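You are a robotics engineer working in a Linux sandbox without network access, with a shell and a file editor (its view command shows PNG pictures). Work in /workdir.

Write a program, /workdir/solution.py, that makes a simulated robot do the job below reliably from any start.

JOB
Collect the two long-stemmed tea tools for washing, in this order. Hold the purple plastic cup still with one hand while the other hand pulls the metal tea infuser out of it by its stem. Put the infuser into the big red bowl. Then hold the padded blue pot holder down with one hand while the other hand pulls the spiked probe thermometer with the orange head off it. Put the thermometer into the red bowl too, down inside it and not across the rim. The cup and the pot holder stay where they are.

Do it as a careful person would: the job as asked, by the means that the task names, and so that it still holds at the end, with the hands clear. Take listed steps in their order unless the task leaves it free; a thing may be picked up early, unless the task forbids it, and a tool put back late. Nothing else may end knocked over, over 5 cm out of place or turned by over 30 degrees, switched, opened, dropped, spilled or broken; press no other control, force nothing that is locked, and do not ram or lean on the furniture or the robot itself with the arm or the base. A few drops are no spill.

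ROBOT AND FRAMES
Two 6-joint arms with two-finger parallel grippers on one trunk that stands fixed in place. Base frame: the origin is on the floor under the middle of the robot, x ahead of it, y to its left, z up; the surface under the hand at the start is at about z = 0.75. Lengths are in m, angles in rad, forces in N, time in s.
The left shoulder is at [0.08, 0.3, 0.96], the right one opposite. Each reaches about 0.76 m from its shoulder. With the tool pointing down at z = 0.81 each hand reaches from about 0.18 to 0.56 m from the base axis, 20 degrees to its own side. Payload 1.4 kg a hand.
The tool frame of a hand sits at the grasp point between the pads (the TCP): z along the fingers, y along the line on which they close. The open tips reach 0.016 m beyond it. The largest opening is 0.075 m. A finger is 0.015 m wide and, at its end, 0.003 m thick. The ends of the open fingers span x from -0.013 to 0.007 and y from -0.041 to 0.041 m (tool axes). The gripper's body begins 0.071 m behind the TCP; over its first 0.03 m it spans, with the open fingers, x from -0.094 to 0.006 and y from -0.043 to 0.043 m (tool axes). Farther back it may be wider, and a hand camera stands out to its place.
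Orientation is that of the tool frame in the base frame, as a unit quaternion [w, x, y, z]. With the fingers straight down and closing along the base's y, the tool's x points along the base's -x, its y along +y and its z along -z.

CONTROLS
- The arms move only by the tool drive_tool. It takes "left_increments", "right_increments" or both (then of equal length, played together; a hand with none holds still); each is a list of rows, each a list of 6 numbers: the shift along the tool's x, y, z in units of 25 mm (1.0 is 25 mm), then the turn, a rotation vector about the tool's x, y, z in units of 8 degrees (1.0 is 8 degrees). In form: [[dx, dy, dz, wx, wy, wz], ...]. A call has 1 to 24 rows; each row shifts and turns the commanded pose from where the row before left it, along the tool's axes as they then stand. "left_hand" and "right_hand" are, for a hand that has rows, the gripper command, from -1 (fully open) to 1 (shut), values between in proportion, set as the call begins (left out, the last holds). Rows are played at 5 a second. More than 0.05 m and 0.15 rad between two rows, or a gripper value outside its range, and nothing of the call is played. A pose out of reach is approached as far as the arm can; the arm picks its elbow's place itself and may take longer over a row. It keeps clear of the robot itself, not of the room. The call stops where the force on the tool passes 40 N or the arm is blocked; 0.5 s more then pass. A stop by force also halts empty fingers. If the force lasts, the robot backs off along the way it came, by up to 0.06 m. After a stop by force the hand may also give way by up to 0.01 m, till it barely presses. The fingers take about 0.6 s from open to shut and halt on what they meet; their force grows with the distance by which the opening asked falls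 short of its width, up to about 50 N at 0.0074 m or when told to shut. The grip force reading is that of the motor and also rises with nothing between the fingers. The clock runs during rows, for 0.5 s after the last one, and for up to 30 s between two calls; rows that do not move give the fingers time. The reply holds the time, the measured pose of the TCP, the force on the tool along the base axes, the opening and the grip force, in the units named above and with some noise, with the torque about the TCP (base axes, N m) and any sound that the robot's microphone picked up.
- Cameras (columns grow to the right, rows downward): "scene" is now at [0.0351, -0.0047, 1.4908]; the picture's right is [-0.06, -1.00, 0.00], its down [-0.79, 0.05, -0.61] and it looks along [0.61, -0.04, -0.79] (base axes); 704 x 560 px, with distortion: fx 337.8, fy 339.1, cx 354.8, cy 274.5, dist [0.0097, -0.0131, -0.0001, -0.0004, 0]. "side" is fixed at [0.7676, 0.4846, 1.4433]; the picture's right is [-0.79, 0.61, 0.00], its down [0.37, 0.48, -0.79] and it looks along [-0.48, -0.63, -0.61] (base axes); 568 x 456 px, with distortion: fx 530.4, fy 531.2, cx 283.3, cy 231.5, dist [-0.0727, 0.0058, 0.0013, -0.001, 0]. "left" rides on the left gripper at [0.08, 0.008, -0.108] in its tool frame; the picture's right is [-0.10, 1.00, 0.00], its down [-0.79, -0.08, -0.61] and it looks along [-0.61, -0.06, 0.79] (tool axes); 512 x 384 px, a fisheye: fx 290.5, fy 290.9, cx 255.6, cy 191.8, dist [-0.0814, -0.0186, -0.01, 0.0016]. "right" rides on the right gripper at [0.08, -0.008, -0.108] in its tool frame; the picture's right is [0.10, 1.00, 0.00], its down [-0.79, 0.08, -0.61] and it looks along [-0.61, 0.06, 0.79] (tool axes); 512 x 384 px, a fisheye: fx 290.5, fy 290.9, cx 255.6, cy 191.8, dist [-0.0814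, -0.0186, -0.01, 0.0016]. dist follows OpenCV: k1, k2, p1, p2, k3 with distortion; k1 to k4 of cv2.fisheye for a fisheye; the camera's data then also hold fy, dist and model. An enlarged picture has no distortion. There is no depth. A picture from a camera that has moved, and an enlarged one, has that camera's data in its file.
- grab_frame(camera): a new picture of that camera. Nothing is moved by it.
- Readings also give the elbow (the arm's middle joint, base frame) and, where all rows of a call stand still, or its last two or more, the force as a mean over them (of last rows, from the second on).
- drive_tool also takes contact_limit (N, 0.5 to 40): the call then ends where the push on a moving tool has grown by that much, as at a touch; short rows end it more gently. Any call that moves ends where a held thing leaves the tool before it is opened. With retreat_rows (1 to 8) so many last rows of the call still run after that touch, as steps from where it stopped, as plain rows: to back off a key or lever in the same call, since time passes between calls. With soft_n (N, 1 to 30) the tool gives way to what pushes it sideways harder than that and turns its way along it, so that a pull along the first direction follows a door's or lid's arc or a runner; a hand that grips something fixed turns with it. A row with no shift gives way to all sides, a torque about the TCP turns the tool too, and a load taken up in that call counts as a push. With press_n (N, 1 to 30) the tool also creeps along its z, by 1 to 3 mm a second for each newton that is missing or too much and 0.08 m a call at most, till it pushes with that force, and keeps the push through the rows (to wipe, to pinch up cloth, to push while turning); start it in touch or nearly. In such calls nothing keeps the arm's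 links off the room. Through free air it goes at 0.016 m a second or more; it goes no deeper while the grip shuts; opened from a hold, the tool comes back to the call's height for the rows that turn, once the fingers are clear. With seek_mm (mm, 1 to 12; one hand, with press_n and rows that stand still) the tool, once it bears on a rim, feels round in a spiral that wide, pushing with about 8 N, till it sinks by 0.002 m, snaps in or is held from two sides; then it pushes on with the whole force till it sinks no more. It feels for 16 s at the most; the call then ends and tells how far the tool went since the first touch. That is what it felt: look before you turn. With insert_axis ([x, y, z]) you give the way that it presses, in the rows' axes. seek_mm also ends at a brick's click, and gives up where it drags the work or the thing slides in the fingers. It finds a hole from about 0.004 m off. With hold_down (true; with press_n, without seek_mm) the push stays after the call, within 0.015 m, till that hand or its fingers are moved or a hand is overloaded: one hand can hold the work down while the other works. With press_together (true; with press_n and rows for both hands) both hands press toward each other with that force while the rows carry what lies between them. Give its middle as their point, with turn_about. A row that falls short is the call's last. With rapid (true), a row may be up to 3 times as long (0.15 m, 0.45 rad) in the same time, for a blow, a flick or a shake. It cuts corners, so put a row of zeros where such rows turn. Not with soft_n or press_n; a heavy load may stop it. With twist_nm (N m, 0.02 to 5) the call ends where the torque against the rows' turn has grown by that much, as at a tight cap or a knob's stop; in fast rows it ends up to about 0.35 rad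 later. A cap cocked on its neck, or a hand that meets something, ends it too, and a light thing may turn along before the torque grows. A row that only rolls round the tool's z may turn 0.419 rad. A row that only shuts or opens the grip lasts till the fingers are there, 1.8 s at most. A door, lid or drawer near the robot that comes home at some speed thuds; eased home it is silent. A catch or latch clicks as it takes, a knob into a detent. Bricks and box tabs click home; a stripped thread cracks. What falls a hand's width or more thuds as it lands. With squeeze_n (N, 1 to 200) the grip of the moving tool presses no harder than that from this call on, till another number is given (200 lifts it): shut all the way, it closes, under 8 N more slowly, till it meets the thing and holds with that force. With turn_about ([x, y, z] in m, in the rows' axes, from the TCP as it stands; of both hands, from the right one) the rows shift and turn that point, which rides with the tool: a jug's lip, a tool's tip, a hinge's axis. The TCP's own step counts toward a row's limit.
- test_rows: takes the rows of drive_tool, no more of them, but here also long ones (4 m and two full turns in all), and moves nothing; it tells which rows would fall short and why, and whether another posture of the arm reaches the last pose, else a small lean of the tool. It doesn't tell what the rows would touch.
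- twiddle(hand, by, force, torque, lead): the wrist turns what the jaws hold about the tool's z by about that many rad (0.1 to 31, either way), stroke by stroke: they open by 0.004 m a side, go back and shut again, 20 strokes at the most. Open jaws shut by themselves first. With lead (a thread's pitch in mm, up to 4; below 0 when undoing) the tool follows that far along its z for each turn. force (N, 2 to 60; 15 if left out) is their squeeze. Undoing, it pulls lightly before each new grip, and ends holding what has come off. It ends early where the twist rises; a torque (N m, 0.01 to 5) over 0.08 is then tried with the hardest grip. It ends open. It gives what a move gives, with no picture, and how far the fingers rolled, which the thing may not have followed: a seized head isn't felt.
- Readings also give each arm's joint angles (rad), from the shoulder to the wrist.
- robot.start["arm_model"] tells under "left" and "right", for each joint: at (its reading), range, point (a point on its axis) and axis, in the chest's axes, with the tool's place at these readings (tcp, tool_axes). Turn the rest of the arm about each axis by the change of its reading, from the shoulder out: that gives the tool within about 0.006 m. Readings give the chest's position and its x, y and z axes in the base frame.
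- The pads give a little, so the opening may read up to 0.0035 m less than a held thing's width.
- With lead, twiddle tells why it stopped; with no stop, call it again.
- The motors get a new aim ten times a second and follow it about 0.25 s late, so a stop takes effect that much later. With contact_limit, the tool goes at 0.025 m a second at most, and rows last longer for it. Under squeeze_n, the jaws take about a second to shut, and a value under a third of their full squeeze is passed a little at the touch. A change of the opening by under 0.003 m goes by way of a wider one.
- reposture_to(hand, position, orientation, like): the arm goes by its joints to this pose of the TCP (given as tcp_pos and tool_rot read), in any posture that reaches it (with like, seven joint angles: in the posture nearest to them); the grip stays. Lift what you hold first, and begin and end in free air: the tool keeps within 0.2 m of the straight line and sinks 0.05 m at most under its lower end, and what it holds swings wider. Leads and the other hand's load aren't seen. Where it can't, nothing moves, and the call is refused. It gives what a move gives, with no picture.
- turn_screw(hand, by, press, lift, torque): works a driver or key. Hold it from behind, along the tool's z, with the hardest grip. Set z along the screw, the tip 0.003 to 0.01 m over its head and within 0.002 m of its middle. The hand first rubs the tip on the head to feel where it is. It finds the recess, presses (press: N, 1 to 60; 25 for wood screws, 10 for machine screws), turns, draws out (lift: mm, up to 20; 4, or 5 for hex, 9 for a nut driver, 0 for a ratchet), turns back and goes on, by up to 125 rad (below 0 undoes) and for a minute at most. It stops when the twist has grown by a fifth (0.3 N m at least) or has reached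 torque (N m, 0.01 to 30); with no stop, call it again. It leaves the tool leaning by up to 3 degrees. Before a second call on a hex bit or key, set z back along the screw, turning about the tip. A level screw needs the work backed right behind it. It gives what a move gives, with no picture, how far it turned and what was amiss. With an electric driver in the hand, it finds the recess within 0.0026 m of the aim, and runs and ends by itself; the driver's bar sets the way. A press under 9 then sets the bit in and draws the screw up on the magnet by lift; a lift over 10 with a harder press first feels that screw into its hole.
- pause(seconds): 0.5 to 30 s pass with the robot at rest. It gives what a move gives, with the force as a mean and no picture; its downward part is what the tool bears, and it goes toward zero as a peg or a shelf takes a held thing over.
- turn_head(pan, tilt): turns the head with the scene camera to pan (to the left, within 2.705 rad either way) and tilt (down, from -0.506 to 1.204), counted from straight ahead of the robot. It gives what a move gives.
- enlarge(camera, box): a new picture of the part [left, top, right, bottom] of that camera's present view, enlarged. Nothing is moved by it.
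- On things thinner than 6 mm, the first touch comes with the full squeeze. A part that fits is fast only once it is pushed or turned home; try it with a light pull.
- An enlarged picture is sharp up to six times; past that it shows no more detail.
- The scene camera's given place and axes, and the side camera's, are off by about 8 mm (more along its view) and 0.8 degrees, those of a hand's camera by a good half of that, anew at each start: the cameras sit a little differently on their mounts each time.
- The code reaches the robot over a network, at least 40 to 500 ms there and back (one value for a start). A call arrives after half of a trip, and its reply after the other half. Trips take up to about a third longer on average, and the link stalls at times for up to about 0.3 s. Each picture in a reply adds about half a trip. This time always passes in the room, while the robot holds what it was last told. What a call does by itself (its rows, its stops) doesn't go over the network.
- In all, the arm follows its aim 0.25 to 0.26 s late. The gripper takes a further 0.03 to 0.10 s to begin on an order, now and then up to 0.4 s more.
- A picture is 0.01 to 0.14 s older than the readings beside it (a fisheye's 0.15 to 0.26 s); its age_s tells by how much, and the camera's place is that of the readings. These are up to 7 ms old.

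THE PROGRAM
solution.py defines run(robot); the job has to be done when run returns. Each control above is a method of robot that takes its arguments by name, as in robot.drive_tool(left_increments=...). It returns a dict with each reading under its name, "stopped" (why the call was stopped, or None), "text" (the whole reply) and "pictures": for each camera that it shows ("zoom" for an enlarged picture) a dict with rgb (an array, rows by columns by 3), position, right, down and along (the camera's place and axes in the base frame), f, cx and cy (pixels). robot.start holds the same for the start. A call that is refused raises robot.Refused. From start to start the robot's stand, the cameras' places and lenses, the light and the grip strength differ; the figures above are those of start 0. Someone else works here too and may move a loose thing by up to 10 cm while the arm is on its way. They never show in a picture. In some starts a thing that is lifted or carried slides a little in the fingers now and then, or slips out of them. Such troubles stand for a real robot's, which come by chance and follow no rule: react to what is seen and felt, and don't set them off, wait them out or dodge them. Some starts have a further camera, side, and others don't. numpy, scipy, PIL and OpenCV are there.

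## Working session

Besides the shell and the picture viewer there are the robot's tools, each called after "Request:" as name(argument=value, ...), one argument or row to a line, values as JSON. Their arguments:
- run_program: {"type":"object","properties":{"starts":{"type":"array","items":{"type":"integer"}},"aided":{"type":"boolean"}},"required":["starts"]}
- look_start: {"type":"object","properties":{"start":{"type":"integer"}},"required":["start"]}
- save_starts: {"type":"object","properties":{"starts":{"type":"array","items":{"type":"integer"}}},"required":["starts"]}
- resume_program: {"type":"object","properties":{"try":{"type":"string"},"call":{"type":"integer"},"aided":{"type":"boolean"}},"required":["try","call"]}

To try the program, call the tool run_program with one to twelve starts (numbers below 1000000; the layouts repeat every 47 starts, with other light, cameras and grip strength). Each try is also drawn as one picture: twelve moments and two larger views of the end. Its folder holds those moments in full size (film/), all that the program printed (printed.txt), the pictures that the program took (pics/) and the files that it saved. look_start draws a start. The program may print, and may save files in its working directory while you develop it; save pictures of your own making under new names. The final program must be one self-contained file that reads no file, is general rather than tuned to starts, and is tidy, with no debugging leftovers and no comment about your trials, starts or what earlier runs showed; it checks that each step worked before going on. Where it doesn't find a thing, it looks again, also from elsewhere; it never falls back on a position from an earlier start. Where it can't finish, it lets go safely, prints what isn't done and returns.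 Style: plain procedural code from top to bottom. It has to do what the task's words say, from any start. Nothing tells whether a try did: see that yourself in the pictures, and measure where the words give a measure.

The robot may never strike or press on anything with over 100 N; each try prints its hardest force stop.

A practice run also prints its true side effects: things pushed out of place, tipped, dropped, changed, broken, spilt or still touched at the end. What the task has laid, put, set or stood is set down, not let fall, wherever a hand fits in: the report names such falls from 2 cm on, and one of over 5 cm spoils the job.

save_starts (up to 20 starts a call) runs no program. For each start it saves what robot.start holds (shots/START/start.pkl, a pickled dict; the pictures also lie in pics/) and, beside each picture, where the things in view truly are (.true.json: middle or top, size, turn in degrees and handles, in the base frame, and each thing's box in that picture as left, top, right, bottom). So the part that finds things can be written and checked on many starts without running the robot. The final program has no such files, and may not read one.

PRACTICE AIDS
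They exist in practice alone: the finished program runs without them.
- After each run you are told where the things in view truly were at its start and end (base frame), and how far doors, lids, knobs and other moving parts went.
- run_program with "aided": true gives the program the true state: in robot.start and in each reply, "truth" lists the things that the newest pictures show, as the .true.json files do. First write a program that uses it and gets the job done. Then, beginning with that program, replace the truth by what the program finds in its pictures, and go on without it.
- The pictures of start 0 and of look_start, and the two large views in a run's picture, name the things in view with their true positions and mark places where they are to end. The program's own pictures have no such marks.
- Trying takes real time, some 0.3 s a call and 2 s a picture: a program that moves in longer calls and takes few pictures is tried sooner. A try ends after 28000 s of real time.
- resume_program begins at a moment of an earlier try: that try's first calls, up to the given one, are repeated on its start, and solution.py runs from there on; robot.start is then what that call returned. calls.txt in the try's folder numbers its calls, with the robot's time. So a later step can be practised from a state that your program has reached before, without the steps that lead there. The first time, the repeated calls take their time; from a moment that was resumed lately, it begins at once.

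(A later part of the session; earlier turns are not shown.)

View /workdir/dev/m.png

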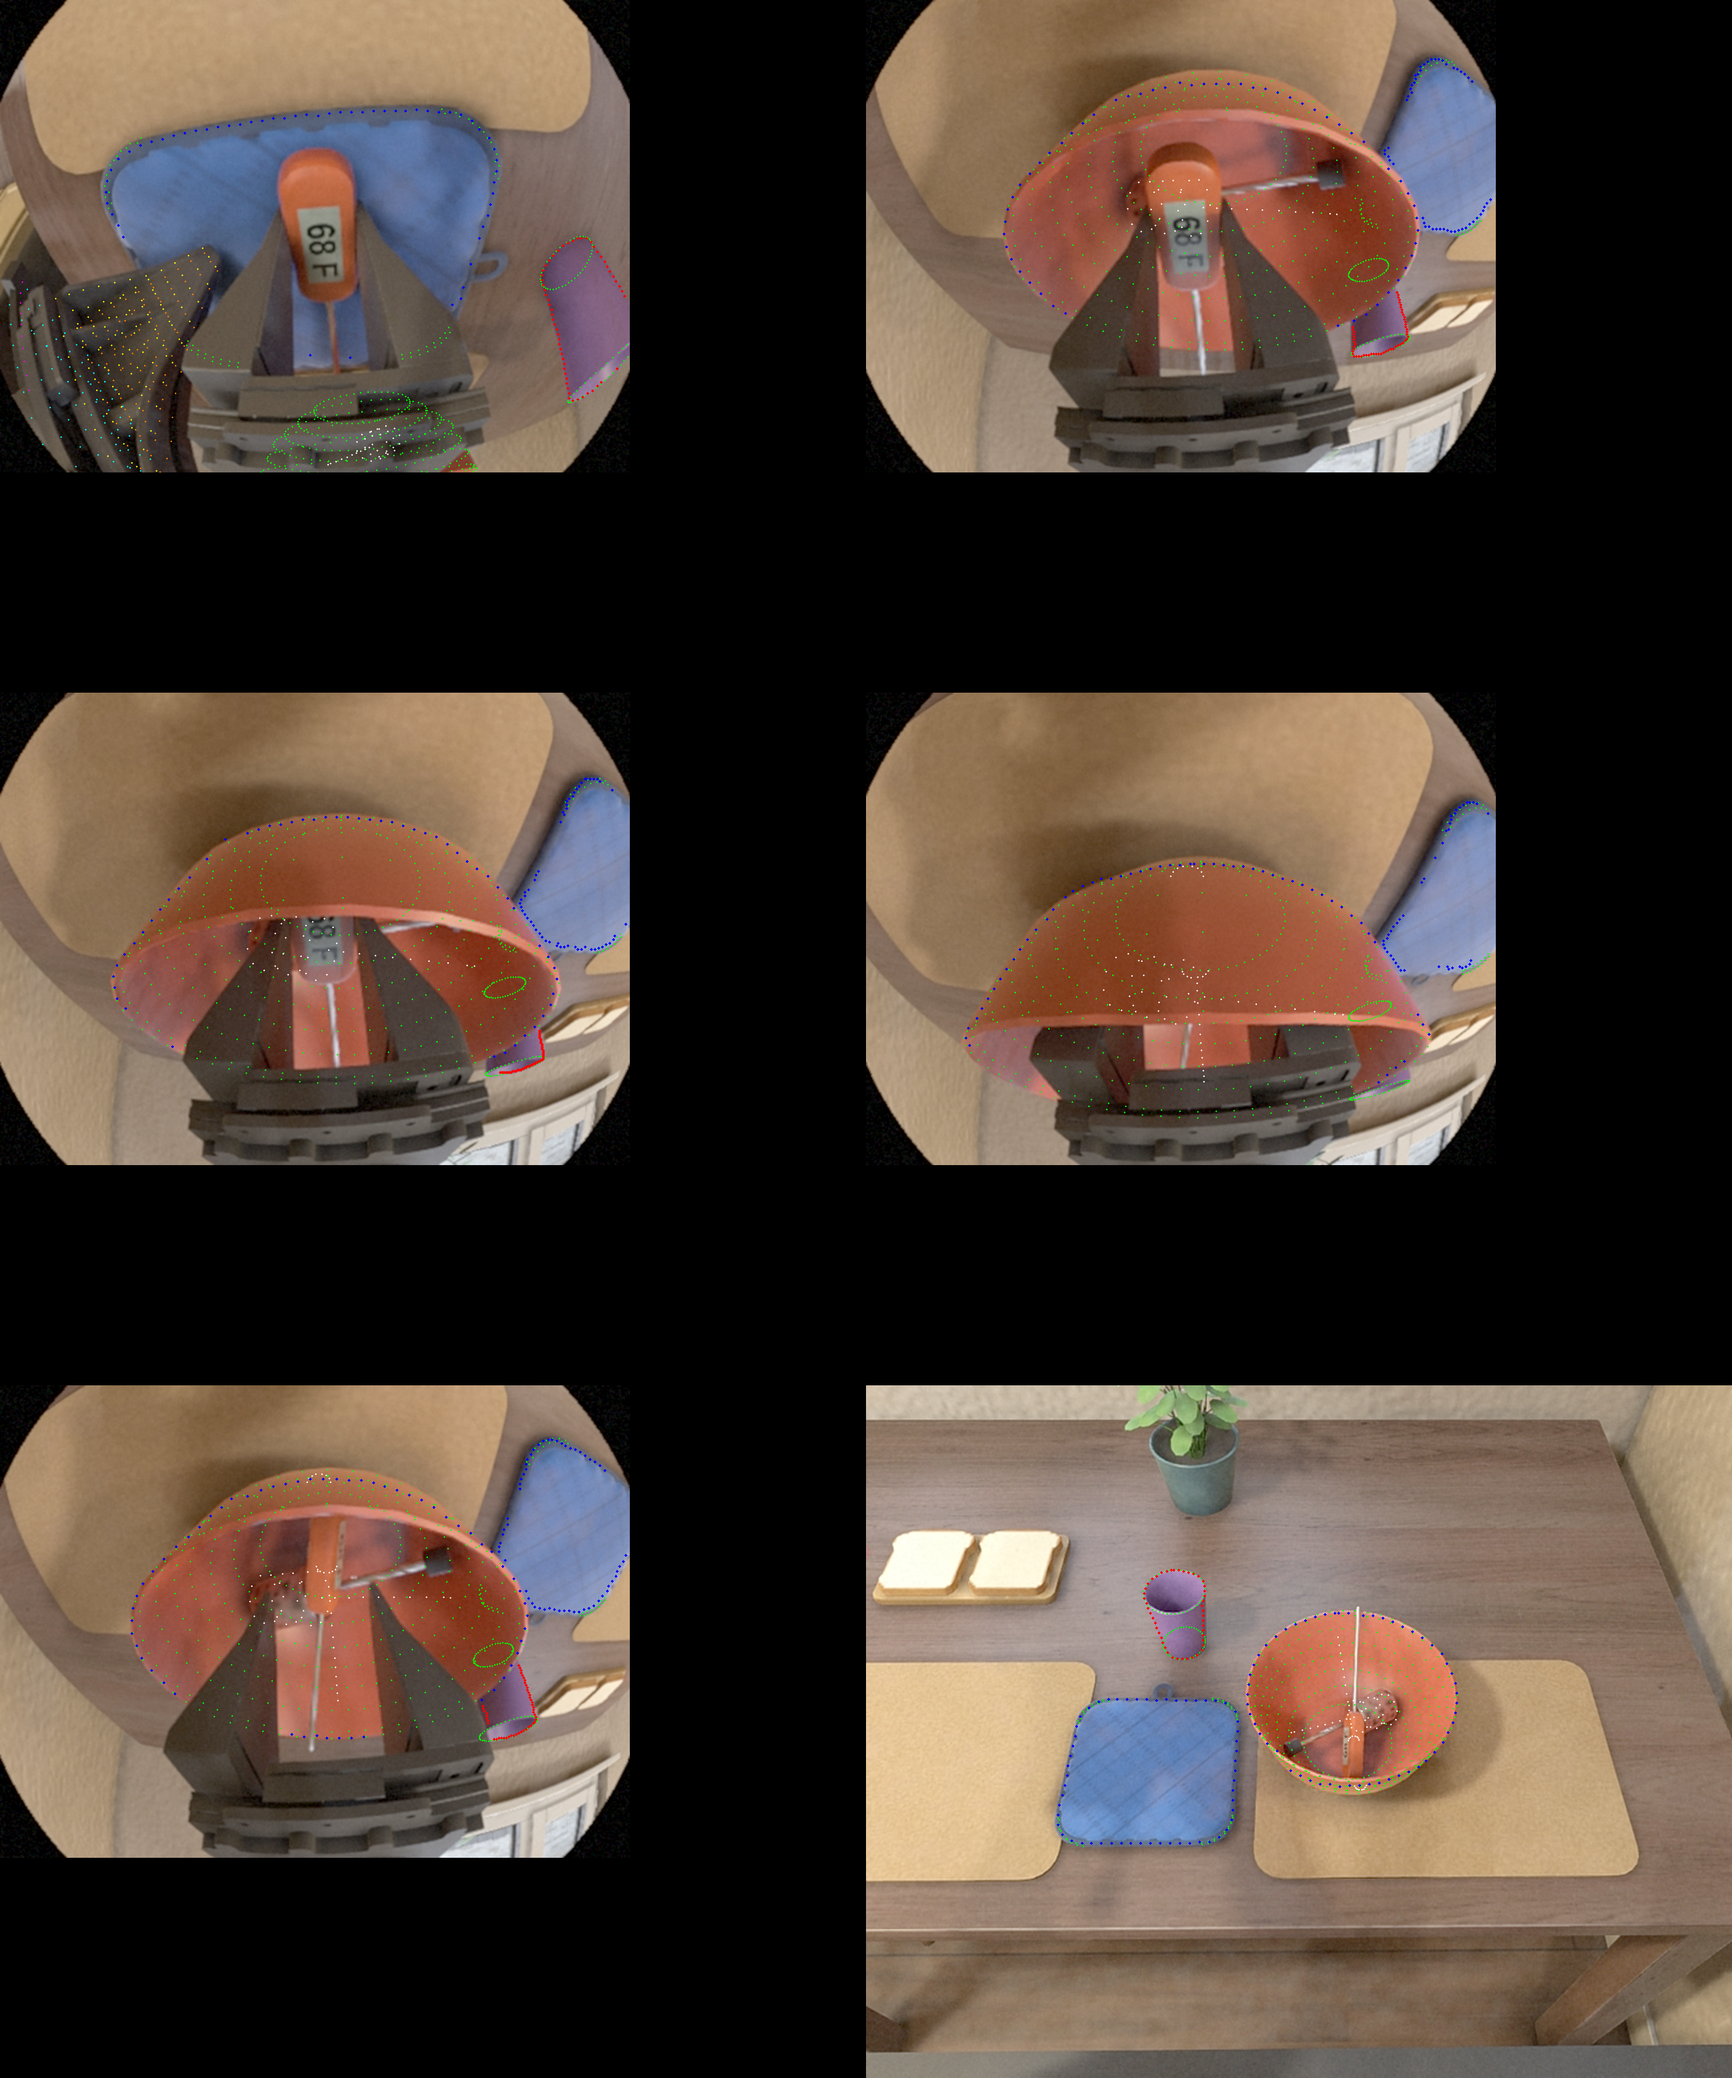

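```bash
cd /workdir && wc -l src/*.py dev/*.py && cat build.sh && cat src/1_head.py src/2_arm.py
```

```text
  122 src/1_head.py
  101 src/2_arm.py
  122 src/3_move.py
  300 src/4_see.py
  274 src/5_job.py
   42 src/debug.py
   12 dev/col.py
   13 dev/e1.py
   16 dev/e2.py
   31 dev/e3.py
   26 dev/e4.py
   20 dev/e5.py
   43 dev/e6.py
   45 dev/e6b.py
   19 dev/e7.py
   11 dev/e8.py
   76 dev/fake.py
   63 dev/handeye.py
   18 dev/k1.py
  160 dev/lib.py
   42 dev/lib2.py
   42 dev/main.py
   11 dev/mont.py
   26 dev/p1.py
   52 dev/replay.py
   35 dev/shape.py
   10 dev/show.py
   14 dev/summ.py
 1746 total
#!/bin/sh
cd /workdir
cat src/[0-9]_*.py > solution.py
[ "$1" = final ] || cat src/debug.py >> solution.py
python3 -m py_compile solution.py
"""Takes the tea infuser out of the cup and the thermometer off the pot holder, and lays both in the bowl.

The arms' readings are off by some millimetres and degrees, so every picture refines one estimate that holds
both the arms' errors and the places of the things. Hand poses are searched for against a model of the table.
"""
import cv2
import numpy as np
from scipy.spatial.distance import cdist
from scipy.spatial.transform import Rotation

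UP = np.array([0.0, 0.0, 1.0])
TABLE = 0.75
MAT = 0.004
OPEN = 0.075
OTHER = {'left': 'right', 'right': 'left'}
JOINTS = [0, 1, 3, 4, 5, 6]

# Profiles (radius, height over the foot) and sizes of the things.
CUP = np.array([[0.0266, 0], [0.0357, 0.095]])
BOWL = np.array([[0.051, 0], [0.0675, 0.015], [0.0806, 0.03], [0.0913, 0.043], [0.097, 0.06], [0.103, 0.078],
                 [0.107, 0.096], [0.1095, 0.101]])
BOWL_INSIDE = np.array([[0, 0.007], [0.05, 0.007], [0.064, 0.017], [0.077, 0.032], [0.087, 0.045], [0.093, 0.061],
                        [0.099, 0.079], [0.104, 0.101]])
PAD_SIDE, PAD_TOP = 0.184, 0.012
PROBE_TIP = 0.154
INFUSER_LENGTH, STEM_GRIP = 0.14, 0.108

# Where each unknown lies in the estimate. An arm has six joint offsets, a shift of its base and a small shift and
# turn that hold only near its last picture. A thing has x, y, the height of its foot and its turn.
SLOT = {'left': slice(0, 15), 'right': slice(15, 30), 'scene': slice(30, 36), 'cup': slice(36, 40),
        'bowl': slice(40, 44), 'pad': slice(44, 48), 'head': slice(48, 52)}
ARM_SPREAD = np.array([0.015, 0.015, 0.02, 0.045, 0.04, 0.045, 0.007, 0.004, 0.004] + [0.0012] * 3 + [0.006] * 3)
SCENE_SPREAD = np.array([0.008, 0.008, 0.01, 0.015, 0.015, 0.015])
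FOOT = {'cup': TABLE, 'bowl': TABLE + MAT, 'pad': TABLE, 'head': TABLE + PAD_TOP}
COLOUR = {'cup': 'purple', 'bowl': 'red', 'pad': 'blue', 'head': 'red'}

S = {}


class Trouble(Exception):
    """A step that did not work."""


# ---------------------------------------------------------------- geometry

def unit(v):
    return np.asarray(v, float) / np.linalg.norm(v)


def turn(vector):
    return cv2.Rodrigues(np.asarray(vector, float))[0]


def turn_vector(matrix):
    return Rotation.from_matrix(matrix).as_rotvec()


def level(heading):
    return np.array([np.cos(np.radians(heading)), np.sin(np.radians(heading)), 0.0])


def heading_of(v):
    return np.degrees(np.arctan2(v[1], v[0]))


def frame(heading, pitch, roll=0.0):
    """Tool axes that point along a heading and down by a pitch (degrees). Unrolled, the camera is underneath."""
    z = level(heading) * np.cos(np.radians(pitch)) - UP * np.sin(np.radians(pitch))
    y = level(heading + 90)
    return np.column_stack([np.cross(y, z), y, z]) @ turn([0, 0, np.radians(roll)])


def lathe(profile, n=48):
    a = np.arange(n) * 2 * np.pi / n
    return np.vstack([np.column_stack([r * np.cos(a), r * np.sin(a), np.full(n, z)]) for r, z in profile])


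def slab(length, width, corner, heights):
    a = (np.arange(32) + 0.5) * np.pi / 16
    x = np.sign(np.cos(a)) * (length / 2 - corner) + corner * np.cos(a)
    y = np.sign(np.sin(a)) * (width / 2 - corner) + corner * np.sin(a)
    return np.vstack([np.column_stack([x, y, np.full(32, z)]) for z in heights])


def rod(a, b, radius, n):
    return np.column_stack([np.linspace(a, b, n), np.full(n, radius)])


def balls(points, radius):
    return np.column_stack([points, np.full(len(points), radius)])


def moved(spheres, p, R):
    return np.column_stack([spheres[:, :3] @ R.T + p, spheres[:, 3]])


def gap(a, b):
    return (cdist(a[:, :3], b[:, :3]) - a[:, 3:] - b[:, 3]).min()


def from_profile(points, foot, profile):
    """Distance of points from the wall of a round thing."""
    q = np.column_stack([np.hypot(*(points[:, :2] - foot[:2]).T), points[:, 2] - foot[2]])[:, None] - profile[:-1]
    edge = np.diff(profile, axis=0)
    t = np.clip((q * edge).sum(2) / (edge * edge).sum(1), 0, 1)
    return np.linalg.norm(q - t[..., None] * edge, axis=2).min(1)


SHAPE = {'cup': lathe(CUP), 'bowl': lathe(BOWL), 'pad': slab(PAD_SIDE, PAD_SIDE, 0.034, [0.005, 0.009]),
         'head': np.vstack([slab(0.0756, 0.0274, 0.0128, [0.004, 0.0123]), slab(0.068, 0.02, 0.009, [0.0005, 0.0165])])}

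# Both tools as spheres, lying along x: the infuser from its basket's end, the thermometer from its head's middle.
INFUSER = np.vstack([balls(lathe([(0.018, h) for h in (0.002, 0.023, 0.044)], 10)[:, [2, 0, 1]], 0.002),
                     rod([0.05, 0, 0], [0.12, 0, 0], 0.003, 8), rod([0.13, 0, 0], [0.134, 0, 0], 0.009, 2)])
THERMOMETER = np.vstack([balls(slab(0.06, 0.012, 0.0055, [0])[::2], 0.008),
                         rod([0.04, 0, 0], [PROBE_TIP - 0.002, 0, 0], 0.002, 12)])


def place(name):
    x, y, z, yaw = S['x'][SLOT[name]]
    return np.array([x, y, z]), turn([0, 0, yaw])


# ---------------------------------------------------------------- the arms and the room they need

def joints(hand):
    return np.array(S['now'][hand + '_joint angles'], float)


def chain(hand, q):
    """TCP, tool axes, joint points and joint axes of the arm model at the angles q."""
    model = S['model'][hand]
    R, t, points, axes = np.eye(3), S['chest'], [], []
    for k in JOINTS:
        points.append(R @ model['point'][k] + t)
        axes.append(R @ model['axis'][k])
        R = R @ turn(model['axis'][k] * (q[k] - model['at'][k]))
        t = points[-1] - R @ model['point'][k]
    return R @ model['tcp'] + t, R @ model['tool_axes'].T, np.array(points), np.array(axes)


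def true_chain(hand, q, x=None):
    error = (S['x'] if x is None else x)[SLOT[hand]]
    p, R, points, axes = chain(hand, q + np.insert(error[:6], 2, 0))
    return p + error[6:9] + error[9:12], turn(error[12:]) @ R, points + error[6:9], axes


def pose(hand):
    return true_chain(hand, joints(hand))[:2]


def solve(hand, p, R, q):
    """Joint angles near q that bring the tool nearest to a pose, and by how much they miss it."""
    low, high = S['model'][hand]['range'].T + np.array([[0.06], [-0.06]])
    low[2:6], high[2], high[5] = [0, 0.42, low[4], 0.25], 0, 2.9
    q = np.clip(q, low, high)
    for _ in range(20):
        at, axes_now, points, axes = true_chain(hand, q)
        error = np.r_[p - at, 0.2 * cv2.Rodrigues(R @ axes_now.T)[0][:, 0]]
        J = np.insert(np.vstack([np.cross(axes, at - points).T, 0.2 * axes.T]), 2, 0, axis=1)
        for _ in range(2):
            step = np.linalg.solve(J.T @ J + 1e-5 * np.eye(7), J.T @ error)
            J[:, ((q <= low) & (step < 0)) | ((q >= high) & (step > 0))] = 0
        after = np.clip(q + step * min(1, 0.5 / (np.abs(step).max() + 1e-9)), low, high)
        if np.abs(after - q).max() < 5e-4:
            break
        q = after
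    return q, np.linalg.norm(error)


def finger():
    points = []
    for z in np.linspace(0.0145, -0.063, 11):
        edge = np.interp(z, [-0.063, -0.056, -0.047, -0.033, -0.014, 0.016], [-0.094, -0.078, -0.06, -0.046, -0.032, -0.007])
        thick = np.interp(z, [-0.063, -0.051, -0.015, 0.016], [0.024, 0.0205, 0.0055, 0.003])
        for x in np.linspace(edge + 0.0015, 0.0075, 2 + int((0.009 - edge) / 0.012)):
            points += [[x, y, z] for y in ([0.0015, thick - 0.0015] if thick > 0.005 else [thick / 2])]
    return balls(np.array(points), 0.002)


FINGER = finger()
RAILS = balls(np.array([[x, y, z] for x in np.linspace(-0.089, 0.003, 9) for y in np.linspace(-0.04, 0.04, 8)
                        for z in (-0.071, -0.087) if z > -0.08 or abs(y) > 0.039 or abs(x + 0.043) > 0.045]), 0.006)
MOTOR = rod([-0.044, 0, -0.11], [-0.044, 0, -0.19], 0.035, 4)
LENS = np.vstack([rod([-0.01, 0, -0.118], [0.075, 0, -0.118], 0.008, 9), [[0.086, 0, -0.116, 0.016]]])


def parts(hand, q, opening):
    """The arm as groups of spheres: two fingers, rails, motor, camera, three links and what the hand holds."""
    p, R, points, _ = true_chain(hand, q)
    one = FINGER + [0, opening / 2, 0, 0]
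    lens = LENS + np.outer(np.linspace(0, 1, len(LENS)), [0, S['eye'][hand]['position'][1], 0, 0])
    groups = [moved(g, p, R) for g in (one, one * [1, -1, 1, 1], RAILS, MOTOR, lens)]
    groups += [rod(points[1], points[2], 0.05, 5), rod(points[2], points[3], 0.045, 7), rod(points[3], points[4], 0.04, 3)]
    return groups + ([moved(S['load'][hand], p, R)] if hand in S['load'] else [])


def body(hand, q=None, opening=None):
    return np.vstack(parts(hand, joints(hand) if q is None else q,
                           S['now'][hand + '_gripper_width'] if opening is None else opening))


def room(spheres, skip=()):
    """The least distance of spheres from the table and the things on it."""
    spheres = spheres[spheres[:, 2] - spheres[:, 3] < TABLE + 0.19]
    if not len(spheres):
        return 0.04
    P, away = spheres[:, :3], [np.full(len(spheres), 0.08)]
    if 'table' not in skip:
        away.append(P[:, 2] - TABLE - MAT)
    if 'bowl' not in skip:
        foot = place('bowl')[0]
        away.append(from_profile(P, foot, np.vstack([[0, 0.004], BOWL[1:]]) - [0.002, 0]) - 0.003)
    if 'cup' not in skip:
        foot = place('cup')[0]
        away.append(from_profile(P, foot, CUP))
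    if 'pad' not in skip:
        foot, R = place('pad')
        out = np.abs((P - foot) @ R) - [PAD_SIDE / 2, PAD_SIDE / 2, PAD_TOP]
        away.append(np.linalg.norm(np.maximum(out, 0), axis=1) + np.minimum(out.max(1), 0))
    least = (np.min(away, 0) - spheres[:, 3]).min()
    return min([least, 0.04] + [gap(spheres, s) for name, s in S['lying'].items() if name not in skip])
```

```bash
cd /workdir && cat src/3_move.py src/4_see.py
```

```text
# ---------------------------------------------------------------- moving

def call(robot, **arguments):
    S['now'] = robot.drive_tool(**arguments)
    return not S['now']['stopped']


def friction_band(hand, q):
    """How far each joint's aim must lead before the joint follows."""
    points = chain(hand, q)[2]
    return np.array([0.0035, 0.028 * np.linalg.norm((points[4] - points[1])[:2]), 0, 0.006, 0.006, 0.004, 0.003])


def between(hand, route, step):
    """Joint angles along a route, at most a step of the tool apart."""
    path = []
    for a, b in zip(route, route[1:]):
        (p, R), (p2, R2) = chain(hand, a)[:2], chain(hand, b)[:2]
        span = max(np.linalg.norm(p2 - p), np.linalg.norm(turn_vector(R.T @ R2)) / 4, np.abs(b - a).max() / 8, 1e-6)
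        path += list(np.linspace(a, b, int(np.ceil(span / step)) + 1)[1:])
    return path


def drive(robot, hand, route, step=0.025):
    """Plays a route of joint angles, leading each joint by its friction. A stop raises Trouble."""
    q, slack = joints(hand), S['slack'][hand]
    p, R = chain(hand, q + slack)[:2]
    rows = []
    for goal in between(hand, [q] + route, step):
        band = friction_band(hand, goal)
        q, slack = goal, np.clip(slack + 12 * (goal - q), -band, band)
        p2, R2 = chain(hand, q + slack)[:2]
        w = turn_vector(R.T @ R2)
        n = 1 + int(max(np.linalg.norm(p2 - p) / 0.045, np.linalg.norm(w) / 0.14))
        for _ in range(n):
            rows.append((np.r_[R.T @ (p2 - p) / 0.025, w / np.radians(8)] / n).tolist())
            R = R @ turn(w / n)
        p = p2
    rows.append([0.0] * 6)
    for i in range(0, len(rows), 24):
        if not call(robot, **{hand + '_increments': rows[i:i + 24]}):
            S['slack'][hand] = np.zeros(7)
            raise Trouble('the %s arm was stopped: %s' % (hand, S['now']['stopped']))
    S['slack'][hand] = np.clip(q + slack - joints(hand), -band, band)


def straight(robot, hand, p, R, step=0.01, within=None):
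    """Moves the tool along a line; with `within`, it corrects until it is that near."""
    for _ in range(3):
        p0, R0 = pose(hand)
        w, route = turn_vector(R0.T @ R), [joints(hand)]
        for t in np.linspace(0, 1, 2 + int(np.linalg.norm(p - p0) / 0.02))[1:]:
            route.append(solve(hand, p0 + t * (p - p0), R0 @ turn(t * w), route[-1])[0])
        drive(robot, hand, route[1:], step)
        if within is None or np.linalg.norm(pose(hand)[0] - p) < within:
            return


def posture(hand, p, R):
    return solve(hand, p, R, S['model'][hand]['at'])


def park_posture(hand):
    return posture(hand, np.array([0.34, 0.37 if hand == 'left' else -0.37, TABLE + 0.25]), frame(0, 75))[0]


def travel(robot, hand, goal):
    """Goes to a posture by the shortest of some routes that keeps clear of the things and the other arm."""
    start, other = joints(hand), body(OTHER[hand])

    def free(q):
        spheres = body(hand, q)
        return min(room(spheres), gap(spheres, other))

    def raised(q, height, back):
        p, R = true_chain(hand, q)[:2]
        return solve(hand, p + height * UP - back * unit((p - S['model'][hand]['point'][1]) * [1, 1, 0]), R, q)[0]

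    routes = [[]]
    for height, back in ((0.05, 0), (0.1, 0), (0.06, 0.06), (0.15, 0.05)):
        a, b = raised(start, height, back), raised(goal, height, back)
        routes += [[a], [b], [a, b]]
    routes.append([a, park_posture(hand), b])
    ends, best = min(free(start), free(goal)), (-1, [])
    for via in routes:
        path = between(hand, [start] + via + [goal], 0.02)
        margins = [free(q) - min(0.025, ends - 0.004 + 0.004 * min(i, len(path) - 1 - i)) for i, q in enumerate(path)]
        if min(margins) > best[0]:
            best = min(margins), via
        if best[0] >= 0:
            break
    drive(robot, hand, best[1] + [goal])


def open_to(robot, hand, opening):
    call(robot, **{hand + '_increments': [[0.0] * 6] * 3, hand + '_hand': float(1 - 2 * opening / OPEN)})


def grip(robot, hand, force):
    call(robot, squeeze_n=force, **{hand + '_increments': [[0.0] * 6] * 7, hand + '_hand': 1.0})
    return S['now'][hand + '_gripper_width']


def search(cost, bounds, tries=160):
    """The cheapest point found in a box: spread samples first, then ever smaller steps from the best."""
    rng = np.random.default_rng(0)
    low, high = np.array(bounds, float).T
    least, best = min(((cost(v), v) for v in rng.uniform(low, high, (tries // 3, len(low)))), key=lambda pair: pair[0])
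    for spread in np.geomspace(0.25, 0.03, tries):
        v = np.clip(best + spread * (high - low) * rng.normal(size=len(low)) * (rng.random(len(low)) < 0.6), low, high)
        value = cost(v)
        if value < least:
            least, best = value, v
    return best, least


def penalty(gaps, misses):
    """Grows as gaps shrink and as poses fall out of reach; one gap of nothing costs 1."""
    gaps = np.array(gaps)
    return np.sum(np.exp(-np.maximum(gaps, 0) / 0.006) - np.minimum(gaps, 0) / 0.006) + 150 * np.sum(misses)


# ---------------------------------------------------------------- cameras

def to_pixels(picture, Q):
    """Pixels of points given in the camera's axes."""
    if picture.get('model') == 'fisheye':
        r = np.hypot(Q[:, 0], Q[:, 1]) + 1e-12
        a = np.minimum(np.arctan2(r, Q[:, 2]), 1.15)
        xy = Q[:, :2] * (a * np.polyval(np.r_[picture['dist'][::-1], 1], a * a) / r)[:, None]
    else:
        xy = Q[:, :2] / np.maximum(Q[:, 2:], 0.02)
    return xy * [picture['f'], picture.get('fy', picture['f'])] + [picture['cx'], picture['cy']]


def to_rays(picture, uv):
    xy = (np.atleast_2d(uv) - np.array([picture['cx'], picture['cy']])) / [picture['f'], picture.get('fy', picture['f'])]
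    r = np.linalg.norm(xy, axis=1) + 1e-12
    a = np.arctan(r)
    if picture.get('model') == 'fisheye':
        t = np.linspace(0, 1.15, 400)
        a = np.interp(r, t * np.polyval(np.r_[picture['dist'][::-1], 1], t * t), t)
    return np.column_stack([xy * (np.sin(a) / r)[:, None], np.cos(a)])


def camera_axes(picture):
    return np.array([picture['right'], picture['down'], picture['along']], float)


def viewpoint(picture, x=None):
    """Where the camera of a picture truly was, and its axes as rows."""
    x = S['x'] if x is None else x
    if picture['camera'] == 'scene':
        error = x[SLOT['scene']]
        return picture['position'] + error[:3], camera_axes(picture) @ turn(error[3:]).T
    eye = S['eye'][picture['camera']]
    p, R = true_chain(picture['camera'], joints(picture['camera']), x)[:2]
    return p + R @ eye['position'], eye['axes'] @ R.T


def project(picture, points):
    position, axes = viewpoint(picture)
    return to_pixels(picture, (np.atleast_2d(points) - position) @ axes.T)


def on_plane(picture, uv, z):
    position, axes = viewpoint(picture)
    rays = to_rays(picture, uv) @ axes
    return position + rays * ((z - position[2]) / np.minimum(rays[:, 2], -1e-3))[:, None]


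def silhouette(picture, points):
    """Mask of the convex hull of points."""
    mask = np.zeros(picture['rgb'].shape[:2], np.uint8)
    position, axes = viewpoint(picture)
    Q = (points - position) @ axes.T
    Q = Q[Q[:, 2] > 0.35 * np.linalg.norm(Q, axis=1)]
    if len(Q) > 2:
        cv2.fillConvexPoly(mask, cv2.convexHull(to_pixels(picture, Q).round().astype(np.int32)), 1)
    return mask


def skin(spheres):
    directions = np.vstack([np.eye(3), -np.eye(3), lathe([(0.82, -0.57), (0.82, 0.57)], 6)])
    return (spheres[:, None, :3] + spheres[:, None, 3:] * directions).reshape(-1, 3)


def grown(mask, pixels):
    return cv2.dilate(mask, cv2.getStructuringElement(cv2.MORPH_ELLIPSE, (2 * pixels + 1,) * 2))


def hidden(picture):
    """Mask of what the arms cover, and of the picture's border."""
    mask = np.ones(picture['rgb'].shape[:2], np.uint8)
    mask[1:-1, 1:-1] = 0
    for hand in OTHER:
        groups = parts(hand, joints(hand), S['now'][hand + '_gripper_width'])
        own = hand == picture['camera']
        for spheres in groups[:3] + groups[8:] if own else groups:
            mask |= silhouette(picture, skin(spheres + [0, 0, 0, 0 if own else 0.008]))
    if picture.get('model') == 'fisheye':
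        v, u = np.indices(mask.shape)
        mask[np.hypot(u - picture['cx'], v - picture['cy']) > 0.93 * picture['f']] = 1
    return grown(mask, 2)


def colour_masks(picture):
    g = np.log(cv2.GaussianBlur(picture['rgb'].astype(np.float32), (0, 0), 0.9) + 6)
    a, b = g[..., 0] - g[..., 1], g[..., 2] - g[..., 1]
    masks = {'purple': (a > 0.1) & (b > 0.2), 'red': a > 0.65, 'blue': (a < -0.1) & (b > 0.22)}
    return {k: cv2.morphologyEx(m.astype(np.uint8), cv2.MORPH_OPEN, np.ones((3, 3), np.uint8)) for k, m in masks.items()}


def blobs(mask):
    n, labels, stats, _ = cv2.connectedComponentsWithStats(mask)
    return [(labels == k).astype(np.uint8) for k in np.argsort(-stats[:, 4]) if k > 0 and stats[k, 4] > 40]


def take(robot, camera, box=None):
    reply = robot.grab_frame(camera=camera) if box is None else robot.enlarge(camera=camera, box=box)
    picture = dict(reply['pictures'][camera if box is None else 'zoom'], camera=camera)
    return dict(picture, colours=colour_masks(picture))


def find_eye(hand, picture):
    """The camera's place in the tool frame, from where the edges of the open fingers lie in its picture."""
    R = Rotation.from_quat(np.roll(S['now'][hand + '_tool_rot'], -1)).as_matrix()
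    position, axes = (picture['position'] - np.array(S['now'][hand + '_tcp_pos'])) @ R, camera_axes(picture) @ R
    corners = np.array([[0.0072, 0.0392, 0.0161], [0.0097, 0.043, -0.0146], [0.0098, 0.0579, -0.0514],
                        [-0.0038, 0.0372, 0.0155], [-0.0464, 0.0392, -0.033]])
    edges = [(corners[a] * [1, s, 1], corners[b] * [1, s, 1], n) for s in (1, -1)
             for a, b, n in ((0, 1, 12), (1, 2, 16), (0, 3, 5), (3, 4, 18))]
    points = np.vstack([a + np.outer((np.arange(n) + 0.5) / n, b - a) for a, b, n in edges])
    ahead = points + np.vstack([np.tile(0.001 * unit(b - a), (n, 1)) for a, b, n in edges])
    along = to_pixels(picture, (ahead - position) @ axes.T) - to_pixels(picture, (points - position) @ axes.T)
    along /= np.linalg.norm(along, axis=1)[:, None]
    g = cv2.GaussianBlur(np.log(picture['rgb'].astype(np.float32) + 12), (0, 0), 1.2)
    g = np.dstack([g.mean(2), 3 * (g[..., 0] - g[..., 1]), 2 * (g[..., 1] - g[..., 2])])
    slopes = cv2.Sobel(g, cv2.CV_32F, 1, 0), cv2.Sobel(g, cv2.CV_32F, 0, 1)
    for step, n in ((0.0012, 14), (0.0003, 6)):
        trials = position + (np.indices((2 * n + 1,) * 3).reshape(3, -1).T - n) * step
        uv = to_pixels(picture, (points - trials[:, None]).reshape(-1, 3) @ axes.T).reshape(len(trials), -1, 2)
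        gx, gy = [cv2.remap(s, uv.astype(np.float32), None, cv2.INTER_LINEAR) for s in slopes]
        across = np.linalg.norm(gx * along[:, 1:] - gy * along[:, :1], axis=2)
        position = trials[np.sqrt(across).mean(1).argmax()]
    return {'position': position, 'axes': axes}


# ---------------------------------------------------------------- the estimate

def shape_at(name, x=None):
    values = (S['x'] if x is None else x)[SLOT[name]]
    return SHAPE[name] @ turn([0, 0, values[3]]).T + values[:3]


def beyond(rays, points):
    """By what angle each ray passes outside the silhouette of a convex set of points."""
    w = unit(rays.mean(0))
    e = unit(np.cross(w, [0.8, 0.5, 0.1]))
    flat = points @ np.array([e, np.cross(w, e)]).T / np.maximum(points @ w, 1e-3)[:, None]
    hull = points[cv2.convexHull(flat.astype(np.float32), returnPoints=False)[:, 0]]
    normals = np.cross(hull, np.roll(hull, -1, 0))
    normals *= (-np.sign(normals @ points.mean(0)) / (np.linalg.norm(normals, axis=1) + 1e-15))[:, None]
    return (rays @ normals.T).max(1)


def outlines(picture, names):
    """For each thing, rays along the free outline of the blobs that lie about where it is expected."""
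    expected = {name: silhouette(picture, shape_at(name)) for name in names}
    covered, found = hidden(picture), {}
    for name in names:
        near, mask = grown(expected[name], 22), np.zeros_like(covered)
        rivals = [m for other, m in expected.items() if other != name and COLOUR[other] == COLOUR[name]]
        for blob in blobs(picture['colours'][COLOUR[name]]):
            if (blob & near).sum() > 0.5 * blob.sum() and all((blob & m).sum() <= (blob & expected[name]).sum() for m in rivals):
                mask |= blob
        if mask.sum() <= max(100, 0.15 * (expected[name] > covered).sum()):
            continue
        uv = np.vstack(cv2.findContours(mask, cv2.RETR_EXTERNAL, cv2.CHAIN_APPROX_NONE)[0])[:, 0]
        rays = to_rays(picture, uv)
        keep = (beyond(rays, rays) * picture['f'] > -2.5) & (covered[uv[:, 1], uv[:, 0]] == 0)
        if name in ('cup', 'pad'):
            keep &= grown(picture['colours']['red'], 4)[uv[:, 1], uv[:, 0]] == 0
        if keep.sum() > 50:
            found[name] = rays[keep][::1 + keep.sum() // 60]
    return found


def loosened(P, name, shift, angle):
    P = P.copy()
    P[SLOT[name], SLOT[name]] += np.diag([shift, shift, min(shift / 5, 0.003), angle]) ** 2
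    return P


def reset(name, values, spread):
    """Forgets what was known of a part of the estimate."""
    where = np.arange(len(S['x']))[name if isinstance(name, slice) else SLOT[name]]
    S['x'][where], S['P'][where, :], S['P'][:, where] = values, 0, 0
    S['P'][where, where] = np.square(spread)


def fit(picture, seen, P):
    """The estimate that best fits both the outlines and what was known: its cost, values, covariance and misfits."""
    position = viewpoint(picture)[0]
    sigma = np.concatenate([np.full(len(rays), np.hypot(0.6 / picture['f'], (0.004 if name == 'pad' else 0.0005)
                                                        / np.linalg.norm(place(name)[0] - position)))
                            for name, rays in seen.items()])
    share = np.concatenate([np.full(len(rays), 12 / len(rays)) for rays in seen.values()])
    free = np.concatenate([np.arange(len(P))[SLOT[name]] for name in [picture['camera'], *seen]])

    def misfit(x):
        position, axes = viewpoint(picture, x)
        return (np.concatenate([beyond(rays, (shape_at(name, x) - position) @ axes.T) for name, rays in seen.items()])
                + 0.8 / picture['f']) / sigma

    x, known = S['x'].copy(), np.linalg.inv(P)
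    for scale in (40, 20, 10, 5, 3, 2, 1.5, 1.5, 1.5):
        r, J = misfit(x), np.zeros((len(sigma), len(x)))
        for k in free:
            J[:, k] = (misfit(x + 1e-4 * np.eye(len(x))[k]) - r) / 1e-4
        weight = share / (1 + (r / scale) ** 2) / max(1, scale / 5)
        H = known + J.T @ (J * weight[:, None])
        x += np.linalg.solve(H, known @ (S['x'] - x) - J.T @ (weight * r))
    r = misfit(x)
    cost = (x - S['x']) @ known @ (x - S['x']) + 2.25 * share @ np.log1p(r * r / 2.25)
    pieces = np.split(np.abs(r), np.cumsum([len(rays) for rays in seen.values()])[:-1])
    return cost, x, np.linalg.inv(H), {name: np.median(piece) for name, piece in zip(seen, pieces)}


def absorb(picture, names):
    """Refines the estimate with a picture, allowing that things were moved; returns the things that it showed."""
    if picture['camera'] != 'scene':
        stop = SLOT[picture['camera']].stop
        reset(slice(stop - 6, stop), 0, ARM_SPREAD[-6:])
    seen = outlines(picture, names)
    while seen:
        P = S['P']
        for name in seen:
            P = loosened(P, name, 0.0005, 0.005)
        best = fit(picture, seen, P)
        for _ in range(2):
            if best[0] < 16 + 8 * len(seen):
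                break
            trials = [(fit(picture, seen, loosened(P, name, 0.03, 0.3)), name) for name in seen]
            result, name = min(trials, key=lambda trial: trial[0][0])
            if result[0] > best[0] - 14:
                break
            best, P = result, loosened(P, name, 0.03, 0.3)
        worst = max(best[3], key=best[3].get)
        if best[3][worst] < 2:
            S['x'], S['P'] = best[1:3]
            break
        del seen[worst]
    update_lying()
    return list(seen)


def update_lying():
    if S['infuser'] == 'cup':
        S['lying']['infuser'] = moved(INFUSER, place('cup')[0] + 0.004 * UP, turn([0, -np.pi / 2, 0]))
    if S['thermometer'] == 'out':
        S['lying']['thermometer'] = moved(THERMOMETER, place('head')[0] + 0.0085 * UP, place('head')[1])


def things():
    return ['cup', 'bowl', 'pad'] + ['head'] * (S['thermometer'] == 'out')


def look(robot, hand):
    return absorb(take(robot, hand), [name for name in things() if name != 'pad'])


def line_contrast(picture, start, direction):
    """How much a line on the table stands out from what lies beside it."""
    points = start + np.outer(np.linspace(0.045, 0.13, 20), direction)
    g = np.log(cv2.GaussianBlur(picture['rgb'].astype(np.float32), (0, 0), 0.7) + 10)
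    middle, one, two = [cv2.remap(g, project(picture, points + side * np.cross(UP, direction)).astype(np.float32)[None],
                                  None, cv2.INTER_LINEAR)[0] for side in (0, 0.006, -0.006)]
    return np.median(np.minimum(np.linalg.norm(middle - one, axis=1), np.linalg.norm(middle - two, axis=1)))


def spot(picture, name):
    """Looks over the whole table for a thing by its colour and size, and puts the estimate there if it was elsewhere."""
    height, smallest, largest = {'cup': (0.05, 0.002, 0.016), 'bowl': (0.07, 0.012, 0.08), 'pad': (0.01, 0.005, 0.05),
                                 'head': (0.008, 0.0007, 0.0045)}[name]
    for blob in blobs(picture['colours'][COLOUR[name]]):
        P = on_plane(picture, cv2.convexHull(cv2.findNonZero(blob))[:, 0], FOOT[name] + height)[:, :2].astype(np.float32)
        centre, sides, angle = cv2.minAreaRect(P)
        if not (smallest < cv2.contourArea(P) < largest and 0.15 < centre[0] < 1 and abs(centre[1]) < 0.7):
            continue
        if name in S['found'] and (blob & grown(silhouette(picture, shape_at(name)), 3)).sum() > 0.8 * blob.sum():
            return
        if name == 'head':
            middle = np.r_[centre, FOOT[name] + height]
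            headings = [angle + 90 * (sides[0] < sides[1]) + back + off for back in (0, 180) for off in range(-8, 9)]
            angle = max(headings, key=lambda heading: line_contrast(picture, middle, level(heading)))
        reset(name, [*centre, FOOT[name], np.radians(angle)], [0.04, 0.04, 0.002, 0.2])
        S['found'].add(name)
        return


def table_picture(robot):
    """An enlarged picture of the part of the table that the arms reach."""
    overview = S['overview']
    uv = project(overview, np.array([[x, y, TABLE] for x in (0.27, 0.88) for y in (-0.42, 0.42)]))
    size = np.array(overview['rgb'].shape[1::-1]) - 1
    return take(robot, 'scene', [int(v) for v in np.r_[np.clip(uv.min(0), 0, size), np.clip(uv.max(0), 0, size)]])


def survey(robot):
    picture = table_picture(robot)
    for name in things():
        spot(picture, name)
    return absorb(picture, [name for name in things() if name in S['found']])


def face(robot, pan, tilt):
    S['now'] = robot.turn_head(pan=pan, tilt=tilt)
    reset('scene', 0, SCENE_SPREAD)
    S['overview'] = take(robot, 'scene')
```

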